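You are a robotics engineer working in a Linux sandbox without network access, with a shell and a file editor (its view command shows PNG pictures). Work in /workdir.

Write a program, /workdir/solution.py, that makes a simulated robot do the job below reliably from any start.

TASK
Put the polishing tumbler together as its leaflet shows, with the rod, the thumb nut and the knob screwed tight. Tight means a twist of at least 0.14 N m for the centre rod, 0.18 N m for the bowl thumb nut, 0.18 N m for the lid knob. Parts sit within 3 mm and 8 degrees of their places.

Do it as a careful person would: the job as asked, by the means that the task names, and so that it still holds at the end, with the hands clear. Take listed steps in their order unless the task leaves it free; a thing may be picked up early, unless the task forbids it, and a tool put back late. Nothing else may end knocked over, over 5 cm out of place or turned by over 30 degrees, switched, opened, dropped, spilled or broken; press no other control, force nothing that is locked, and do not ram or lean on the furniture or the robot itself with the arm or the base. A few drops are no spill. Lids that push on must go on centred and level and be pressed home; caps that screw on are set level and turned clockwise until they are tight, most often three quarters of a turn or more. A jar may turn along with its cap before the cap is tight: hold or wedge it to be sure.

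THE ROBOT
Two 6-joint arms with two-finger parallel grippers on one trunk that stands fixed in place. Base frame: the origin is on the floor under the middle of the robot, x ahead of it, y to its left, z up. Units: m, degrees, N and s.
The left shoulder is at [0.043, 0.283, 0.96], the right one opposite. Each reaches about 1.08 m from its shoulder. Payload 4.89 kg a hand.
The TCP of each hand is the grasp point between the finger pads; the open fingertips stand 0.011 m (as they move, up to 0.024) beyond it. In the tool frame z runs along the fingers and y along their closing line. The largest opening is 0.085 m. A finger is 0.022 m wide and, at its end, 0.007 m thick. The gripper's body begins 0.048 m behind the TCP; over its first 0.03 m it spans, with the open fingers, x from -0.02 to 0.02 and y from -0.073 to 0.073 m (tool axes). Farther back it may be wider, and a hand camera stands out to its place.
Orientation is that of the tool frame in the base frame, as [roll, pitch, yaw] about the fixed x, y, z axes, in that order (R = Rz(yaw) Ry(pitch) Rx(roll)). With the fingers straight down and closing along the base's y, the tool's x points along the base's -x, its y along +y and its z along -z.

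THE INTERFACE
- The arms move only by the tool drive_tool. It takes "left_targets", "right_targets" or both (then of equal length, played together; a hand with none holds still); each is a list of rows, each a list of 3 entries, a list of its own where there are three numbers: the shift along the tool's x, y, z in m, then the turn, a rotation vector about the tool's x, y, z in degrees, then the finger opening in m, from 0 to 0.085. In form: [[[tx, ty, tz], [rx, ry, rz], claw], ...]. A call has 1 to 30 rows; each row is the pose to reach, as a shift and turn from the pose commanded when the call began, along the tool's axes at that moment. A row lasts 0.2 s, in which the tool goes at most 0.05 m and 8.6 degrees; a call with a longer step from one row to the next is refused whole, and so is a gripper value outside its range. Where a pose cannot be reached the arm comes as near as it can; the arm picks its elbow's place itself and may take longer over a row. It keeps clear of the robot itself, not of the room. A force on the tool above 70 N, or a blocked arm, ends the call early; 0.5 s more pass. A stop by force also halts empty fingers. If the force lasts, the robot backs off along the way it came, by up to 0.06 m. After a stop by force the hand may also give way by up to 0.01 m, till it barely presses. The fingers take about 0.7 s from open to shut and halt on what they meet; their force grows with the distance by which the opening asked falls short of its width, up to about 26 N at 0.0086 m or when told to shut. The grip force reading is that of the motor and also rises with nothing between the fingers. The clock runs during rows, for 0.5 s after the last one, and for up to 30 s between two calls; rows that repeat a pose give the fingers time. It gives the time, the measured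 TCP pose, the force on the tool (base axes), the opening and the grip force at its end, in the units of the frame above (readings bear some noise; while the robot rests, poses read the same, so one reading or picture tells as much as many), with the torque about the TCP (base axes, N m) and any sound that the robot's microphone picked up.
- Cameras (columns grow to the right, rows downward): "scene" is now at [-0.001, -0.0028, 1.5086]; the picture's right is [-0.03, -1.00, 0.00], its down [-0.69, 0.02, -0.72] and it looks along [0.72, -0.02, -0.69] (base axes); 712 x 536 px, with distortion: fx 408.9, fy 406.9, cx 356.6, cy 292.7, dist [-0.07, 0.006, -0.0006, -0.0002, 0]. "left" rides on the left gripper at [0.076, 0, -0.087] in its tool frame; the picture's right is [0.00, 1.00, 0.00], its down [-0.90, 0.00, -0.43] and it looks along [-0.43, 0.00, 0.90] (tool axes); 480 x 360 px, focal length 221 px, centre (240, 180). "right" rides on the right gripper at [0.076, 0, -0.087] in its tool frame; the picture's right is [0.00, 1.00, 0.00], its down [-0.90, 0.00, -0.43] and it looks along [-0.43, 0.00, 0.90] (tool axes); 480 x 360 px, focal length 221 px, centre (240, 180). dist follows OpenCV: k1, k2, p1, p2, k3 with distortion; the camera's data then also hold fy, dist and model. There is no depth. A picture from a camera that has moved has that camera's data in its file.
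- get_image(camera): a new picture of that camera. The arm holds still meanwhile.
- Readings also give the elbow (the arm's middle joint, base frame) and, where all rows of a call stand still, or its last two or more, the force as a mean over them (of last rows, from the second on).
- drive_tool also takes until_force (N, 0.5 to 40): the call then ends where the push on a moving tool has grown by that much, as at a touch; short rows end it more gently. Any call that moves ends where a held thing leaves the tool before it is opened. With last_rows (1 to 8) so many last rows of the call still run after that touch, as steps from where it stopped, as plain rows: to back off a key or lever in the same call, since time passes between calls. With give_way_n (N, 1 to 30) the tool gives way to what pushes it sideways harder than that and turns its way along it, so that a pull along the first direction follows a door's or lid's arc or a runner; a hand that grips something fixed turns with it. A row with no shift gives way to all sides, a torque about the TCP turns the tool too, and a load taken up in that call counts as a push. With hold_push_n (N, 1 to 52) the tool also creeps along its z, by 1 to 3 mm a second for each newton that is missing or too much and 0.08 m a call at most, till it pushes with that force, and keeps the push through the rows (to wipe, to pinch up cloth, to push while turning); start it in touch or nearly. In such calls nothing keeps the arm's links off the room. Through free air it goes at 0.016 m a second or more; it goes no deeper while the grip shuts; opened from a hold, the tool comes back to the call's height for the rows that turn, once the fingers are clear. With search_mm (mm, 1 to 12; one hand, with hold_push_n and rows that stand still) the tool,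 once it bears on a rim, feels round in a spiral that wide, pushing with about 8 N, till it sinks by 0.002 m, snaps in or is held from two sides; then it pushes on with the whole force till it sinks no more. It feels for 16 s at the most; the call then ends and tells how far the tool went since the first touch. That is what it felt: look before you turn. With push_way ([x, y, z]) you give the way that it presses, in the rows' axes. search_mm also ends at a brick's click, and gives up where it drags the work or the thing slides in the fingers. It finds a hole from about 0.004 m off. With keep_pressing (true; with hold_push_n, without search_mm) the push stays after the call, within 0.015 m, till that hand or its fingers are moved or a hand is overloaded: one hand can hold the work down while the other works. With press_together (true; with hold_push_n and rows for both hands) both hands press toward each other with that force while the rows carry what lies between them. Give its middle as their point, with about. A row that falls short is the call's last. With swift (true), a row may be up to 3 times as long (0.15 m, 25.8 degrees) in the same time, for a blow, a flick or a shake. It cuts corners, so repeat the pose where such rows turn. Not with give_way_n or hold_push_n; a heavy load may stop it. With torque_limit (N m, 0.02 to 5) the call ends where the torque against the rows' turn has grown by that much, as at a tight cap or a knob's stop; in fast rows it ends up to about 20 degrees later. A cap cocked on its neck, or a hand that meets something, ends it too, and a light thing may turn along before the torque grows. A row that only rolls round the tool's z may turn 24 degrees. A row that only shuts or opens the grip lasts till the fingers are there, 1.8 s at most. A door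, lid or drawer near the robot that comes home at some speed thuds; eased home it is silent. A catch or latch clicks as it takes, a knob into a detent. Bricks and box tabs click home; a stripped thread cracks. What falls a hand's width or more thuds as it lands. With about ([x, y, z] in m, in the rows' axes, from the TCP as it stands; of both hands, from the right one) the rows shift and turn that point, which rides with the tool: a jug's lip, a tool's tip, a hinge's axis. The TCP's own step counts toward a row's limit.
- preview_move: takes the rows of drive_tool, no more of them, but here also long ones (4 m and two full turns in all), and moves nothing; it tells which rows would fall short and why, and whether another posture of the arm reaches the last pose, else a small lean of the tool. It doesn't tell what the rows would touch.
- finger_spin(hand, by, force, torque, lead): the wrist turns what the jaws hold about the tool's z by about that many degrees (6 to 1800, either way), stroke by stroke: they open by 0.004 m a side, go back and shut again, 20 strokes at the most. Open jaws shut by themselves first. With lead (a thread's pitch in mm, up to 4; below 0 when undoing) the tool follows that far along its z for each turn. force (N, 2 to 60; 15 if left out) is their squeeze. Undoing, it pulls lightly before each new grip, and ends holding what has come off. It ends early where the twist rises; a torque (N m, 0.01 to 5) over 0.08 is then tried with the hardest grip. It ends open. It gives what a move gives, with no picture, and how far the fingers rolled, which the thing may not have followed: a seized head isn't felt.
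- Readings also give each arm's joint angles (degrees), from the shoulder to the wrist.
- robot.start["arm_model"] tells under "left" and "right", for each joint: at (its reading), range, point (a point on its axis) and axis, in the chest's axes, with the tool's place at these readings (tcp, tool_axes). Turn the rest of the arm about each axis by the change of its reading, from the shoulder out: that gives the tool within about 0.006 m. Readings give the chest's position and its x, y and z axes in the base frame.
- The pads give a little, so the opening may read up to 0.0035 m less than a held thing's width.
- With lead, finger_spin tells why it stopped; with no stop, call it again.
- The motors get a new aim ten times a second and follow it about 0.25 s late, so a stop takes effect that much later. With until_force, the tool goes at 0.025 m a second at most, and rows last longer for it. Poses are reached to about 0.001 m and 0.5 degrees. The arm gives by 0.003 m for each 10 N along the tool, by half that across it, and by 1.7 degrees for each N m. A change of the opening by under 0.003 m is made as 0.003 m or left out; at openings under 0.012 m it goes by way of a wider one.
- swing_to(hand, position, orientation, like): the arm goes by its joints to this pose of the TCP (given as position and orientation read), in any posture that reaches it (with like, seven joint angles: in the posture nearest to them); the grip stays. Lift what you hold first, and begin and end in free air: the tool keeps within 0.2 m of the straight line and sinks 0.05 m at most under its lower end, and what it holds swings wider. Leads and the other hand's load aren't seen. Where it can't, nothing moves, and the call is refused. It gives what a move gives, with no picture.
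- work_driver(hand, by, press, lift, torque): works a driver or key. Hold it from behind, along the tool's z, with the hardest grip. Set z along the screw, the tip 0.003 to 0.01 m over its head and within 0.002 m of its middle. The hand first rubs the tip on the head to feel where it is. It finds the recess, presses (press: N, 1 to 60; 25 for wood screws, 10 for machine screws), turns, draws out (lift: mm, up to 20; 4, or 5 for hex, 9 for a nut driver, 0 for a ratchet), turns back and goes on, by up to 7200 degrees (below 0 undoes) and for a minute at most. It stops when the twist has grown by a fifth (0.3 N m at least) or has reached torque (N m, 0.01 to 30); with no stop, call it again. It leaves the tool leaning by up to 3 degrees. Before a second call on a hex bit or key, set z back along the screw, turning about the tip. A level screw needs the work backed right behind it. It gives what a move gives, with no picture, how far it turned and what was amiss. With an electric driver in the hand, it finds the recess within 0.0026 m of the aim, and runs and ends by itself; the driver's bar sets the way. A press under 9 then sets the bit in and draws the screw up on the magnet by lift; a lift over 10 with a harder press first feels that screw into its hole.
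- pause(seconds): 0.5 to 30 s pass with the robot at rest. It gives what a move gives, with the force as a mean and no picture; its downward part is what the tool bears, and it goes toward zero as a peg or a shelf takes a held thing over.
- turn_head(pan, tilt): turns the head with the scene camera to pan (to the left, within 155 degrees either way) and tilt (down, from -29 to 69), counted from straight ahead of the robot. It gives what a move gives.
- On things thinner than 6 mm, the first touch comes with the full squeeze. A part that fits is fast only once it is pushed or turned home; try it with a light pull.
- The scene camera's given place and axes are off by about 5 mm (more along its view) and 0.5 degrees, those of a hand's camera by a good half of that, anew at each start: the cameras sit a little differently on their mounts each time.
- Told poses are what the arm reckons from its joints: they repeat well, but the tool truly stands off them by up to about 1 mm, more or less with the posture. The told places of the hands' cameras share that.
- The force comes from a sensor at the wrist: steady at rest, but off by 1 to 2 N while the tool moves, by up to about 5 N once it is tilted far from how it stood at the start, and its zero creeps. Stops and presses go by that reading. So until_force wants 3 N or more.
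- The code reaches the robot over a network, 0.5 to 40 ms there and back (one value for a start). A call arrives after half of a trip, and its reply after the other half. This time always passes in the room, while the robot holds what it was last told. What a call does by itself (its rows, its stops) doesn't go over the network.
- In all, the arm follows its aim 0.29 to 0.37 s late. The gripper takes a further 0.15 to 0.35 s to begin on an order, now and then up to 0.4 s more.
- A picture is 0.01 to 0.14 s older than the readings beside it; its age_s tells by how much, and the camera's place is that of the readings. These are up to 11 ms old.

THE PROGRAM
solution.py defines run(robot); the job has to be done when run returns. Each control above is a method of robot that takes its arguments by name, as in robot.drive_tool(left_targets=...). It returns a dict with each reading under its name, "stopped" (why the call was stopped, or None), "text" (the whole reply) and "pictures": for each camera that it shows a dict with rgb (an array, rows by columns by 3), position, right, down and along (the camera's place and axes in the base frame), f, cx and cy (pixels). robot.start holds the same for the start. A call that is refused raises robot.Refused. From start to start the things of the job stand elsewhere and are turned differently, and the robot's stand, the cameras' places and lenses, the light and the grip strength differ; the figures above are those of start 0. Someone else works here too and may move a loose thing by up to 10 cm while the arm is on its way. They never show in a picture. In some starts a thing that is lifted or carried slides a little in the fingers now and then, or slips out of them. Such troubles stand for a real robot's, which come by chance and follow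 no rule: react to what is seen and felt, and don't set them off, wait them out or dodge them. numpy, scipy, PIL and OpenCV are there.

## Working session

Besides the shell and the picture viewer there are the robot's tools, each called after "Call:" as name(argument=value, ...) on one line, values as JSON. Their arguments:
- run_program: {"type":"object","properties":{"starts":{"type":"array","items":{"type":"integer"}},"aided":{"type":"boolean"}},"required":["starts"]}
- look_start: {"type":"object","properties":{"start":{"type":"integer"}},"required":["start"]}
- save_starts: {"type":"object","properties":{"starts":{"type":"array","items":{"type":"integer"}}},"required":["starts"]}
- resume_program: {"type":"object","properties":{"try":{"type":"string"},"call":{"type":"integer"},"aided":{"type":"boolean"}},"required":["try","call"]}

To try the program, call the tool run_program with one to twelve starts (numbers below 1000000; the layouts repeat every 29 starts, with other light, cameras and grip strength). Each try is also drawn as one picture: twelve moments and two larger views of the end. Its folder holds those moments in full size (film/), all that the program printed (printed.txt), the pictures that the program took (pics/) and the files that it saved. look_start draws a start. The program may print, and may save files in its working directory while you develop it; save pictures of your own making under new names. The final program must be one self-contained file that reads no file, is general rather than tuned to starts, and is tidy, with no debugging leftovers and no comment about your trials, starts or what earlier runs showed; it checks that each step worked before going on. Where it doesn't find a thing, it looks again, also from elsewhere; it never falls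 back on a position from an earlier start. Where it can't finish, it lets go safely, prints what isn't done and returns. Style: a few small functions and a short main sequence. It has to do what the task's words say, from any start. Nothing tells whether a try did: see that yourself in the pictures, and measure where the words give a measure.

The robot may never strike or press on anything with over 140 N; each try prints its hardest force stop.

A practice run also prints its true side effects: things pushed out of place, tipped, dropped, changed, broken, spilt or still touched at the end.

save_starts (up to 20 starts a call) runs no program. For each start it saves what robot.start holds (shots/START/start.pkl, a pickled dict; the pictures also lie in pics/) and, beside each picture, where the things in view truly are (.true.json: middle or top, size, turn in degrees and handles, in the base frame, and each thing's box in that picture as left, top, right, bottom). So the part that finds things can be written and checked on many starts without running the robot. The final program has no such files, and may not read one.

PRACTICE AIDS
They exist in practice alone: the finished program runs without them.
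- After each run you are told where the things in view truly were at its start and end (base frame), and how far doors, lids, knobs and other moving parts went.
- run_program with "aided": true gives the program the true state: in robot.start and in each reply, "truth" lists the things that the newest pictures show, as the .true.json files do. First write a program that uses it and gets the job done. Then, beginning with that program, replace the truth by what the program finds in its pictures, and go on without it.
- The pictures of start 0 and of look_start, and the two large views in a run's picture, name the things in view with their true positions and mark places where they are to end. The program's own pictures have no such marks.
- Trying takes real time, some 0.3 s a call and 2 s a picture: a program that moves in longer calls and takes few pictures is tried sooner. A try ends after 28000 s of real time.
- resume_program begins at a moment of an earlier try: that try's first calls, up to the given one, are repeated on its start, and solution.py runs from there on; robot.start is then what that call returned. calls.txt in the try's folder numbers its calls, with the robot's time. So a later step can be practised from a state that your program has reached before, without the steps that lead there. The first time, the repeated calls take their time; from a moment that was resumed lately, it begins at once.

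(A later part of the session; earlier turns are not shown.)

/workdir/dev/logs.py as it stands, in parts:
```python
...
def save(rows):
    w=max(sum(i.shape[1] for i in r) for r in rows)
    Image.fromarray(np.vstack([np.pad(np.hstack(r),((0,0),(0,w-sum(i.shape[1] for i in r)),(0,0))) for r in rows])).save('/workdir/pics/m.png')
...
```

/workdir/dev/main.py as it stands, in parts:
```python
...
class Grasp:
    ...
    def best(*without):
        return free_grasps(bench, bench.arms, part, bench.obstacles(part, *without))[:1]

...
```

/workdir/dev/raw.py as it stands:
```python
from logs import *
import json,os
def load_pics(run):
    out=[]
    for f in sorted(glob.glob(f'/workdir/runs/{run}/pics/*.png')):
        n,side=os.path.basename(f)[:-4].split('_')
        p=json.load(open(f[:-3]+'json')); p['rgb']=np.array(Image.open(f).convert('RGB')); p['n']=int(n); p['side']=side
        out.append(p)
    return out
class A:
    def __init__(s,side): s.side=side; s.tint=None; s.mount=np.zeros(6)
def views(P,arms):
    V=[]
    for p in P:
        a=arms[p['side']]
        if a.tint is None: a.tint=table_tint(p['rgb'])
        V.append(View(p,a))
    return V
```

Call:
run_program(starts=[810027,810028,810029,810030,810031,810032,810046,810053,810052,810040,810043,810049])

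```text
start 810027: the program ran to its end; ended at 1512 s after 499 calls; force stops 0; side effects: none; picture: runs/057_start810027/film.png
truly, at the start (base frame, m): tumbler base middle [0.826, -0.006, 0.771], turned -99.0 degrees; coil spring middle [0.683, 0.095, 0.755], turned -118.0 degrees; coil spring middle [0.74, 0.145, 0.763], turned -90.0 degrees; coil spring middle [0.776, 0.175, 0.763], turned -126.0 degrees; coil spring middle [0.657, 0.134, 0.763], turned 39.0 degrees; motor plate middle [0.865, 0.27, 0.792], turned -90.0 degrees; rubber cushion middle [0.695, 0.27, 0.762], turned -90.0 degrees; tumbler bowl middle [0.861, -0.253, 0.783], turned -86.0 degrees; tumbler lid middle [0.643, -0.267, 0.76], turned 105.0 degrees; lid washer middle [0.651, -0.412, 0.758], turned -86.0 degrees; centre rod middle [1.017, -0.4, 0.753], turned -146.0 degrees; bowl thumb nut middle [0.804, -0.365, 0.755], turned -69.0 degrees; lid knob middle [0.81, -0.423, 0.757], turned 128.0 degrees; spring board middle [0.78, 0.23, 0.752], turned -90.0 degrees; bowl board middle [0.775, -0.309, 0.754], turned -86.0 degrees
truly, at the end (base frame, m): tumbler base middle [0.826, -0.006, 0.771], turned -99.0 degrees; coil spring middle [0.784, -0.037, 0.805], turned -78.0 degrees; coil spring middle [0.795, 0.036, 0.805], turned -76.0 degrees; motor plate middle [0.826, -0.006, 0.814], turned -98.0 degrees; tumbler bowl middle [0.826, -0.006, 0.864], turned -66.0 degrees; tumbler lid middle [0.826, -0.006, 0.905], turned 128.0 degrees; lid washer middle [0.826, -0.006, 0.92], turned -34.0 degrees; centre rod middle [0.826, -0.006, 0.892], turned -46.0 degrees; lid knob middle [0.826, -0.006, 0.932], turned 42.0 degrees
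motor plate: stopped in row 4 (left hand): the held thing left the tool; the commanded pose is now the measured one
knob: stopped in row 4 (right hand): the held thing left the tool; the commanded pose is now the measured one

start 810028: the program ran to its end; ended at 1556 s after 507 calls; force stops 0; side effects: none; picture: runs/057_start810028/film.png
truly, at the start (base frame, m): tumbler base middle [0.884, -0.028, 0.771], turned -82.0 degrees; coil spring middle [0.827, 0.085, 0.748], turned 179.0 degrees; coil spring middle [0.879, 0.079, 0.748], turned -179.0 degrees; coil spring middle [0.892, 0.165, 0.763], turned -135.0 degrees; coil spring middle [0.875, 0.24, 0.763], turned -76.0 degrees; motor plate middle [0.965, 0.27, 0.792], turned -90.0 degrees; rubber cushion middle [0.795, 0.27, 0.762], turned -90.0 degrees; tumbler bowl middle [0.933, -0.274, 0.783], turned -88.0 degrees; tumbler lid middle [0.737, -0.247, 0.76], turned 103.0 degrees; lid washer middle [0.749, -0.381, 0.758], turned -87.0 degrees; centre rod middle [1.064, -0.361, 0.752], turned -125.0 degrees; bowl thumb nut middle [0.941, -0.404, 0.755], turned 174.0 degrees; lid knob middle [0.83, -0.415, 0.757], turned -17.0 degrees; bowl board middle [0.875, -0.28, 0.754], turned -87.0 degrees; spring board middle [0.88, 0.23, 0.752], turned -90.0 degrees
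truly, at the end (base frame, m): tumbler base middle [0.848, -0.039, 0.771], turned -82.0 degrees; coil spring middle [0.806, -0.008, 0.805], turned -177.0 degrees; motor plate middle [0.848, -0.039, 0.814], turned -81.0 degrees; tumbler bowl middle [0.849, -0.039, 0.864], turned -83.0 degrees; tumbler lid middle [0.849, -0.039, 0.905], turned 128.0 degrees; lid washer middle [0.849, -0.039, 0.92], turned -48.0 degrees; centre rod middle [0.848, -0.039, 0.892], turned -95.0 degrees; lid knob middle [0.848, -0.039, 0.932], turned 161.0 degrees
knob: stopped in row 10 (right hand): the held thing left the tool; the commanded pose is now the measured one

start 810029: the program ran to its end; ended at 1315 s after 422 calls; force stops 0; side effects: none; picture: runs/057_start810029/film.png
truly, at the start (base frame, m): tumbler base middle [0.857, -0.082, 0.771], turned -100.0 degrees; coil spring middle [0.786, 0.043, 0.755], turned 176.0 degrees; coil spring middle [0.85, 0.131, 0.763], turned 171.0 degrees; coil spring middle [0.802, 0.089, 0.763], turned -37.0 degrees; coil spring middle [0.862, 0.042, 0.755], turned 178.0 degrees; motor plate middle [0.915, 0.22, 0.792], turned -90.0 degrees; rubber cushion middle [0.745, 0.22, 0.762], turned -90.0 degrees; tumbler bowl middle [0.93, -0.289, 0.783], turned -91.0 degrees; tumbler lid middle [0.75, -0.287, 0.76], turned -91.0 degrees; lid washer middle [0.709, -0.431, 0.758], turned -91.0 degrees; centre rod middle [0.999, -0.416, 0.76], turned 72.0 degrees; bowl thumb nut middle [0.89, -0.467, 0.755], turned -99.0 degrees; lid knob middle [0.788, -0.45, 0.757], turned -95.0 degrees; spring board middle [0.83, 0.18, 0.752], turned -90.0 degrees; bowl board middle [0.84, -0.338, 0.754], turned -91.0 degrees
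truly, at the end (base frame, m): tumbler base middle [0.857, -0.082, 0.771], turned -100.0 degrees; motor plate middle [0.857, -0.082, 0.814], turned -98.0 degrees; tumbler bowl middle [0.856, -0.082, 0.864], turned -70.0 degrees; tumbler lid middle [0.857, -0.081, 0.905], turned -70.0 degrees; bowl thumb nut middle [0.857, -0.082, 0.888], turned -175.0 degrees; lid knob middle [0.857, -0.082, 0.932], turned 156.0 degrees

start 810030: the program ran to its end; ended at 1383 s after 442 calls; force stops 0; side effects: none; picture: runs/057_start810030/film.png
truly, at the start (base frame, m): tumbler base middle [0.551, -0.53, 0.771], turned -126.0 degrees; coil spring middle [0.55, -0.337, 0.748], turned -51.0 degrees; coil spring middle [0.662, -0.409, 0.763], turned -122.0 degrees; coil spring middle [0.607, -0.355, 0.763], turned -126.0 degrees; coil spring middle [0.744, -0.465, 0.763], turned -139.0 degrees; motor plate middle [0.842, -0.387, 0.792], turned -139.0 degrees; rubber cushion middle [0.73, -0.259, 0.762], turned -139.0 degrees; tumbler bowl middle [0.492, -0.746, 0.783], turned -135.0 degrees; tumbler lid middle [0.364, -0.619, 0.76], turned -135.0 degrees; lid washer middle [0.234, -0.693, 0.758], turned -135.0 degrees; centre rod middle [0.456, -0.86, 0.76], turned -139.0 degrees; bowl thumb nut middle [0.308, -0.822, 0.755], turned -85.0 degrees; lid knob middle [0.287, -0.72, 0.757], turned 131.0 degrees; bowl board middle [0.393, -0.718, 0.754], turned -135.0 degrees
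truly, at the end (base frame, m): tumbler base middle [0.551, -0.53, 0.771], turned -126.0 degrees; coil spring middle [0.559, -0.581, 0.805], turned -91.0 degrees; coil spring middle [0.542, -0.478, 0.805], turned -131.0 degrees; coil spring middle [0.499, -0.539, 0.805], turned -132.0 degrees; coil spring middle [0.602, -0.521, 0.805], turned -175.0 degrees; motor plate middle [0.551, -0.53, 0.814], turned -124.0 degrees; rubber cushion middle [0.552, -0.53, 0.827], turned -172.0 degrees; tumbler bowl middle [0.55, -0.53, 0.864], turned -111.0 degrees; tumbler lid middle [0.55, -0.53, 0.905], turned -94.0 degrees; lid washer middle [0.55, -0.53, 0.92], turned -86.0 degrees; lid knob middle [0.551, -0.53, 0.932], turned 33.0 degrees; bowl board middle [0.393, -0.718, 0.754], turned -135.0 degrees
spring: the fingers missed the spring

start 810031: the program ran to its end; ended at 1479 s after 484 calls; force stops 0; side effects: none; picture: runs/057_start810031/film.png
truly, at the start (base frame, m): tumbler base middle [0.87, -0.015, 0.771], turned -94.0 degrees; coil spring middle [0.742, 0.143, 0.763], turned -84.0 degrees; coil spring middle [0.734, 0.107, 0.763], turned 57.0 degrees; coil spring middle [0.91, 0.13, 0.763], turned 146.0 degrees; coil spring middle [0.788, 0.124, 0.763], turned -173.0 degrees; motor plate middle [0.913, 0.286, 0.792], turned -84.0 degrees; rubber cushion middle [0.744, 0.269, 0.762], turned -84.0 degrees; tumbler bowl middle [0.925, -0.23, 0.783], turned -90.0 degrees; tumbler lid middle [0.745, -0.23, 0.76], turned -90.0 degrees; lid washer middle [0.705, -0.375, 0.758], turned -90.0 degrees; centre rod middle [1.033, -0.4, 0.752], turned -72.0 degrees; bowl thumb nut middle [0.801, -0.423, 0.751], turned 36.0 degrees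; lid knob middle [0.764, -0.359, 0.757], turned -137.0 degrees; spring board middle [0.833, 0.238, 0.752], turned -84.0 degrees; bowl board middle [0.835, -0.28, 0.754], turned -90.0 degrees
truly, at the end (base frame, m): tumbler base middle [0.84, -0.026, 0.771], turned -94.0 degrees; motor plate middle [0.84, -0.026, 0.814], turned -92.0 degrees; tumbler bowl middle [0.84, -0.026, 0.864], turned -78.0 degrees; tumbler lid middle [0.84, -0.026, 0.905], turned -72.0 degrees; centre rod middle [0.84, -0.026, 0.892], turned 149.0 degrees; bowl thumb nut middle [0.84, -0.026, 0.888], turned -148.0 degrees; lid knob middle [0.84, -0.026, 0.932], turned 79.0 degrees
thumb nut: stopped in row 5 (right hand): the held thing left the tool; the commanded pose is now the measured one

start 810032: the program ran to its end; ended at 1481 s after 461 calls; force stops 0; side effects: none; picture: runs/057_start810032/film.png
truly, at the start (base frame, m): tumbler base middle [0.595, -0.492, 0.771], turned -146.0 degrees; coil spring middle [0.625, -0.295, 0.763], turned -86.0 degrees; coil spring middle [0.655, -0.361, 0.763], turned 164.0 degrees; coil spring middle [0.681, -0.335, 0.763], turned 70.0 degrees; coil spring middle [0.798, -0.443, 0.763], turned -133.0 degrees; motor plate middle [0.887, -0.355, 0.792], turned -133.0 degrees; rubber cushion middle [0.763, -0.239, 0.762], turned -133.0 degrees; tumbler bowl middle [0.514, -0.706, 0.783], turned -133.0 degrees; tumbler lid middle [0.382, -0.584, 0.76], turned -133.0 degrees; lid washer middle [0.254, -0.663, 0.758], turned -133.0 degrees; centre rod middle [0.565, -0.884, 0.753], turned 147.0 degrees; bowl thumb nut middle [0.405, -0.802, 0.755], turned 133.0 degrees; lid knob middle [0.324, -0.767, 0.757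], turned -55.0 degrees; bowl board middle [0.414, -0.681, 0.754], turned -133.0 degrees
truly, at the end (base frame, m): tumbler base middle [0.595, -0.492, 0.771], turned -146.0 degrees; coil spring middle [0.605, -0.441, 0.805], turned -78.0 degrees; coil spring middle [0.585, -0.544, 0.805], turned 174.0 degrees; coil spring middle [0.544, -0.482, 0.805], turned 30.0 degrees; coil spring middle [0.646, -0.502, 0.805], turned 175.0 degrees; motor plate middle [0.595, -0.492, 0.814], turned -145.0 degrees; rubber cushion middle [0.594, -0.491, 0.827], turned -159.0 degrees; tumbler bowl middle [0.595, -0.492, 0.864], turned -113.0 degrees; tumbler lid middle [0.595, -0.492, 0.905], turned -110.0 degrees; lid washer middle [0.595, -0.492, 0.92], turned -86.0 degrees; lid knob middle [0.595, -0.492, 0.932], turned -137.0 degrees; bowl board middle [0.414, -0.681, 0.754], turned -133.0 degrees
spring: stopped in row 4 (right hand): the held thing left the tool; the commanded pose is now the measured one

start 810046: the program ran to its end; ended at 1356 s after 428 calls; force stops 0; side effects: none; picture: runs/057_start810046/film.png
truly, at the start (base frame, m): tumbler base middle [0.826, -0.082, 0.771], turned -92.0 degrees; coil spring middle [0.857, 0.031, 0.748], turned 179.0 degrees; coil spring middle [0.645, 0.09, 0.763], turned -115.0 degrees; coil spring middle [0.784, 0.073, 0.763], turned -2.0 degrees; coil spring middle [0.736, 0.095, 0.763], turned -47.0 degrees; motor plate middle [0.876, 0.222, 0.792], turned -91.0 degrees; rubber cushion middle [0.706, 0.223, 0.762], turned -91.0 degrees; tumbler bowl middle [0.875, -0.289, 0.783], turned -91.0 degrees; tumbler lid middle [0.662, -0.286, 0.76], turned 20.0 degrees; lid washer middle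 [0.654, -0.431, 0.758], turned -91.0 degrees; centre rod middle [1.005, -0.451, 0.753], turned -125.0 degrees; bowl thumb nut middle [0.861, -0.437, 0.755], turned -107.0 degrees; lid knob middle [0.734, -0.432, 0.757], turned -91.0 degrees; bowl board middle [0.785, -0.338, 0.754], turned -91.0 degrees; spring board middle [0.791, 0.182, 0.752], turned -91.0 degrees
truly, at the end (base frame, m): tumbler base middle [0.826, -0.082, 0.771], turned -92.0 degrees; coil spring middle [0.788, -0.117, 0.805], turned -133.0 degrees; coil spring middle [0.791, -0.043, 0.805], turned 13.0 degrees; motor plate middle [0.826, -0.082, 0.814], turned -92.0 degrees; tumbler bowl middle [0.826, -0.082, 0.864], turned -79.0 degrees; tumbler lid middle [0.826, -0.082, 0.905], turned 32.0 degrees; centre rod middle [0.826, -0.082, 0.892], turned 98.0 degrees; lid knob middle [0.826, -0.082, 0.932], turned 152.0 degrees
thumb nut: stopped in row 5 (right hand): the held thing left the tool; the commanded pose is now the measured one

start 810053: the program ran to its end; ended at 1539 s after 490 calls; force stops 0; side effects: none; picture: runs/057_start810053/film.png
truly, at the start (base frame, m): tumbler base middle [0.846, -0.02, 0.771], turned -96.0 degrees; coil spring middle [0.81, 0.108, 0.748], turned 179.0 degrees; coil spring middle [0.653, 0.141, 0.763], turned 155.0 degrees; coil spring middle [0.84, 0.105, 0.748], turned -1.0 degrees; coil spring middle [0.766, 0.096, 0.755], turned -142.0 degrees; motor plate middle [0.881, 0.293, 0.792], turned -91.0 degrees; rubber cushion middle [0.711, 0.295, 0.762], turned -91.0 degrees; tumbler bowl middle [0.872, -0.214, 0.783], turned -3.0 degrees; tumbler lid middle [0.689, -0.241, 0.76], turned -92.0 degrees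; lid washer middle [0.645, -0.385, 0.758], turned -92.0 degrees; centre rod middle [1.056, -0.373, 0.749], turned -146.0 degrees; bowl thumb nut middle [0.811, -0.368, 0.755], turned -70.0 degrees; lid knob middle [0.748, -0.392, 0.757], turned -41.0 degrees; bowl board middle [0.778, -0.294, 0.754], turned -92.0 degrees; spring board middle [0.795, 0.254, 0.752], turned -91.0 degrees
truly, at the end (base frame, m): tumbler base middle [0.839, -0.022, 0.771], turned -95.0 degrees; coil spring middle [0.806, 0.018, 0.805], turned 13.0 degrees; motor plate middle [0.839, -0.022, 0.814], turned -96.0 degrees; tumbler bowl middle [0.839, -0.022, 0.864], turned 15.0 degrees; tumbler lid middle [0.839, -0.022, 0.905], turned -68.0 degrees; centre rod middle [0.839, -0.022, 0.892], turned -5.0 degrees; lid knob middle [0.839, -0.022, 0.932], turned -113.0 degrees
thumb nut: stopped in row 7 (right hand): the held thing left the tool; the commanded pose is now the measured one

start 810052: the program ran to its end; ended at 1677 s after 545 calls; force stops 0; side effects: none; picture: runs/057_start810052/film.png
truly, at the start (base frame, m): tumbler base middle [0.818, -0.022, 0.771], turned -101.0 degrees; coil spring middle [0.794, 0.109, 0.763], turned 15.0 degrees; coil spring middle [0.647, 0.093, 0.755], turned 138.0 degrees; coil spring middle [0.838, 0.123, 0.763], turned 39.0 degrees; coil spring middle [0.697, 0.11, 0.763], turned -93.0 degrees; motor plate middle [0.865, 0.27, 0.792], turned -90.0 degrees; rubber cushion middle [0.695, 0.27, 0.762], turned -90.0 degrees; tumbler bowl middle [0.872, -0.244, 0.783], turned -91.0 degrees; tumbler lid middle [0.692, -0.24, 0.76], turned -91.0 degrees; lid washer middle [0.649, -0.385, 0.758], turned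 -91.0 degrees; centre rod middle [0.919, -0.365, 0.76], turned 76.0 degrees; bowl thumb nut middle [0.835, -0.421, 0.755], turned 9.0 degrees; lid knob middle [0.729, -0.386, 0.757], turned -91.0 degrees; spring board middle [0.78, 0.23, 0.752], turned -90.0 degrees; bowl board middle [0.781, -0.292, 0.754], turned -91.0 degrees
truly, at the end (base frame, m): tumbler base middle [0.818, -0.021, 0.771], turned -101.0 degrees; coil spring middle [0.79, 0.022, 0.805], turned 147.0 degrees; coil spring middle [0.775, -0.05, 0.805], turned 28.0 degrees; motor plate middle [0.818, -0.021, 0.814], turned -101.0 degrees; rubber cushion middle [0.82, -0.022, 0.827], turned -116.0 degrees; tumbler bowl middle [0.818, -0.02, 0.864], turned -68.0 degrees; tumbler lid middle [0.819, -0.02, 0.905], turned -71.0 degrees; lid knob middle [0.818, -0.021, 0.932], turned 179.0 degrees
spring: stopped in row 4 (right hand): the held thing left the tool; the commanded pose is now the measured one
motor plate: the motor plate did not go home

start 810040: the program ran to its end; ended at 2000 s after 649 calls; force stops 0; side effects: none; picture: runs/057_start810040/film.png
truly, at the start (base frame, m): tumbler base middle [0.802, -0.085, 0.771], turned -84.0 degrees; coil spring middle [0.764, 0.089, 0.763], turned -93.0 degrees; coil spring middle [0.804, 0.087, 0.763], turned -117.0 degrees; coil spring middle [0.681, 0.054, 0.748], turned 4.0 degrees; coil spring middle [0.856, 0.123, 0.763], turned -89.0 degrees; motor plate middle [0.858, 0.248, 0.792], turned -89.0 degrees; rubber cushion middle [0.688, 0.244, 0.762], turned -89.0 degrees; tumbler bowl middle [0.875, -0.28, 0.783], turned -90.0 degrees; tumbler lid middle [0.653, -0.313, 0.76], turned 173.0 degrees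; lid washer middle [0.655, -0.425, 0.758], turned -90.0 degrees; centre rod middle [1.065, -0.369, 0.752], turned 27.0 degrees; bowl thumb nut middle [0.841, -0.459, 0.755], turned 59.0 degrees; lid knob middle [0.74, -0.46, 0.757], turned -108.0 degrees; bowl board middle [0.785, -0.33, 0.754], turned -90.0 degrees; spring board middle [0.774, 0.206, 0.752], turned -89.0 degrees
truly, at the end (base frame, m): tumbler base middle [0.802, -0.085, 0.771], turned -84.0 degrees; coil spring middle [0.762, -0.052, 0.805], turned -117.0 degrees; motor plate middle [0.802, -0.085, 0.814], turned -84.0 degrees; tumbler bowl middle [0.801, -0.085, 0.864], turned -69.0 degrees; tumbler lid middle [0.801, -0.085, 0.905], turned -166.0 degrees; lid washer middle [0.803, -0.086, 0.92], turned -52.0 degrees; centre rod middle [0.802, -0.085, 0.892], turned 154.0 degrees; lid knob middle [0.802, -0.085, 0.932], turned 137.0 degrees
centre rod: stopped in row 4 (right hand): the held thing left the tool; the commanded pose is now the measured one
centre rod: the centre rod is not where it was
centre rod: the centre rod is not where it was
centre rod: the centre rod is not where it was
knob: stopped in row 8 (right hand): the held thing left the tool; the commanded pose is now the measured one

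start 810043: the program ran to its end; ended at 1357 s after 416 calls; force stops 0; side effects: none; picture: runs/057_start810043/film.png
truly, at the start (base frame, m): tumbler base middle [0.823, -0.025, 0.771], turned -82.0 degrees; coil spring middle [0.721, 0.112, 0.763], turned 163.0 degrees; coil spring middle [0.772, 0.096, 0.755], turned 16.0 degrees; coil spring middle [0.861, 0.092, 0.755], turned 72.0 degrees; coil spring middle [0.848, 0.173, 0.763], turned -121.0 degrees; motor plate middle [0.915, 0.27, 0.792], turned -90.0 degrees; rubber cushion middle [0.745, 0.27, 0.762], turned -90.0 degrees; tumbler bowl middle [0.906, -0.231, 0.783], turned -88.0 degrees; tumbler lid middle [0.726, -0.238, 0.76], turned -88.0 degrees; lid washer middle [0.692, -0.385, 0.758], turned -88.0 degrees; centre rod middle [1.054, -0.313, 0.749], turned -56.0 degrees; bowl thumb nut middle [0.853, -0.413, 0.755], turned -60.0 degrees; lid knob middle [0.791, -0.347, 0.757], turned 83.0 degrees; spring board middle [0.83, 0.23, 0.752], turned -90.0 degrees
truly, at the end (base frame, m): tumbler base middle [0.823, -0.025, 0.771], turned -82.0 degrees; coil spring middle [0.781, 0.006, 0.805], turned 41.0 degrees; motor plate middle [0.823, -0.025, 0.814], turned -81.0 degrees; rubber cushion middle [0.823, -0.025, 0.827], turned -111.0 degrees; tumbler bowl middle [0.822, -0.025, 0.864], turned -65.0 degrees; tumbler lid middle [0.822, -0.025, 0.905], turned -65.0 degrees; bowl thumb nut middle [0.823, -0.025, 0.888], turned -135.0 degrees; lid knob middle [0.823, -0.025, 0.932], turned -46.0 degrees

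start 810049: the program ran to its end; ended at 1369 s after 436 calls; force stops 0; side effects: none; picture: runs/057_start810049/film.png
truly, at the start (base frame, m): tumbler base middle [0.806, -0.001, 0.771], turned -97.0 degrees; coil spring middle [0.658, 0.09, 0.748], turned -174.0 degrees; coil spring middle [0.821, 0.189, 0.763], turned -80.0 degrees; coil spring middle [0.822, 0.144, 0.763], turned 46.0 degrees; coil spring middle [0.712, 0.144, 0.763], turned 76.0 degrees; motor plate middle [0.874, 0.293, 0.792], turned -85.0 degrees; rubber cushion middle [0.705, 0.278, 0.762], turned -85.0 degrees; tumbler bowl middle [0.875, -0.23, 0.783], turned -90.0 degrees; tumbler lid middle [0.695, -0.23, 0.76], turned -90.0 degrees; lid washer middle [0.655, -0.375, 0.758], turned -90.0 degrees; centre rod middle [0.998, -0.318, 0.749], turned -81.0 degrees; bowl thumb nut middle [0.86, -0.344, 0.755], turned -67.0 degrees; lid knob middle [0.73, -0.424, 0.754], turned -12.0 degrees; bowl board middle [0.785, -0.28, 0.754], turned -90.0 degrees; spring board middle [0.793, 0.245, 0.752], turned -85.0 degrees
truly, at the end (base frame, m): tumbler base middle [0.806, -0.001, 0.771], turned -97.0 degrees; coil spring middle [0.764, -0.032, 0.805], turned 38.0 degrees; motor plate middle [0.806, 0.0, 0.814], turned -97.0 degrees; rubber cushion middle [0.805, 0.001, 0.827], turned -108.0 degrees; tumbler bowl middle [0.806, -0.001, 0.864], turned -67.0 degrees; tumbler lid middle [0.806, 0.0, 0.905], turned -67.0 degrees; lid knob middle [0.806, 0.0, 0.932], turned 148.0 degrees
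```

```bash
cd /workdir/dev; diff main.py ../solution.py && echo same; cat > t68.py <<'E'
# the last close picture of the cushion on the plate, and the last film frame, for each try of a run
from raw import *
tiles=[]; ends=[]
for d in sorted(glob.glob(f'/workdir/runs/{sys.argv[1]}_*')):
    run=os.path.basename(d); best=None
    for p in load_pics(run):
        if p['side']=='scene': continue
        c=p['rgb'][50:190,170:310].astype(float)
        if ((c[...,0]>1.8*c[...,1])&(c[...,0]>1.8*c[...,2])&(c[...,0]>60)&(c[...,1]<1.6*c[...,2]+10)).mean()>0.25: best=p
    im=cv2.resize(best['rgb'][5:235,125:355],(240,240)); cv2.putText(im,f"{run[9:]} #{best['n']}",(4,16),0,0.5,(255,0,255),2); tiles.append(im)
    ends.append(np.array(Image.open(d+'/film.png').convert('RGB')))
save([tiles[:6],tiles[6:]]); print(ends[0].shape)
E
OMP_NUM_THREADS=1 python t68.py 057
```

```text
same
(1000, 1280, 3)
```

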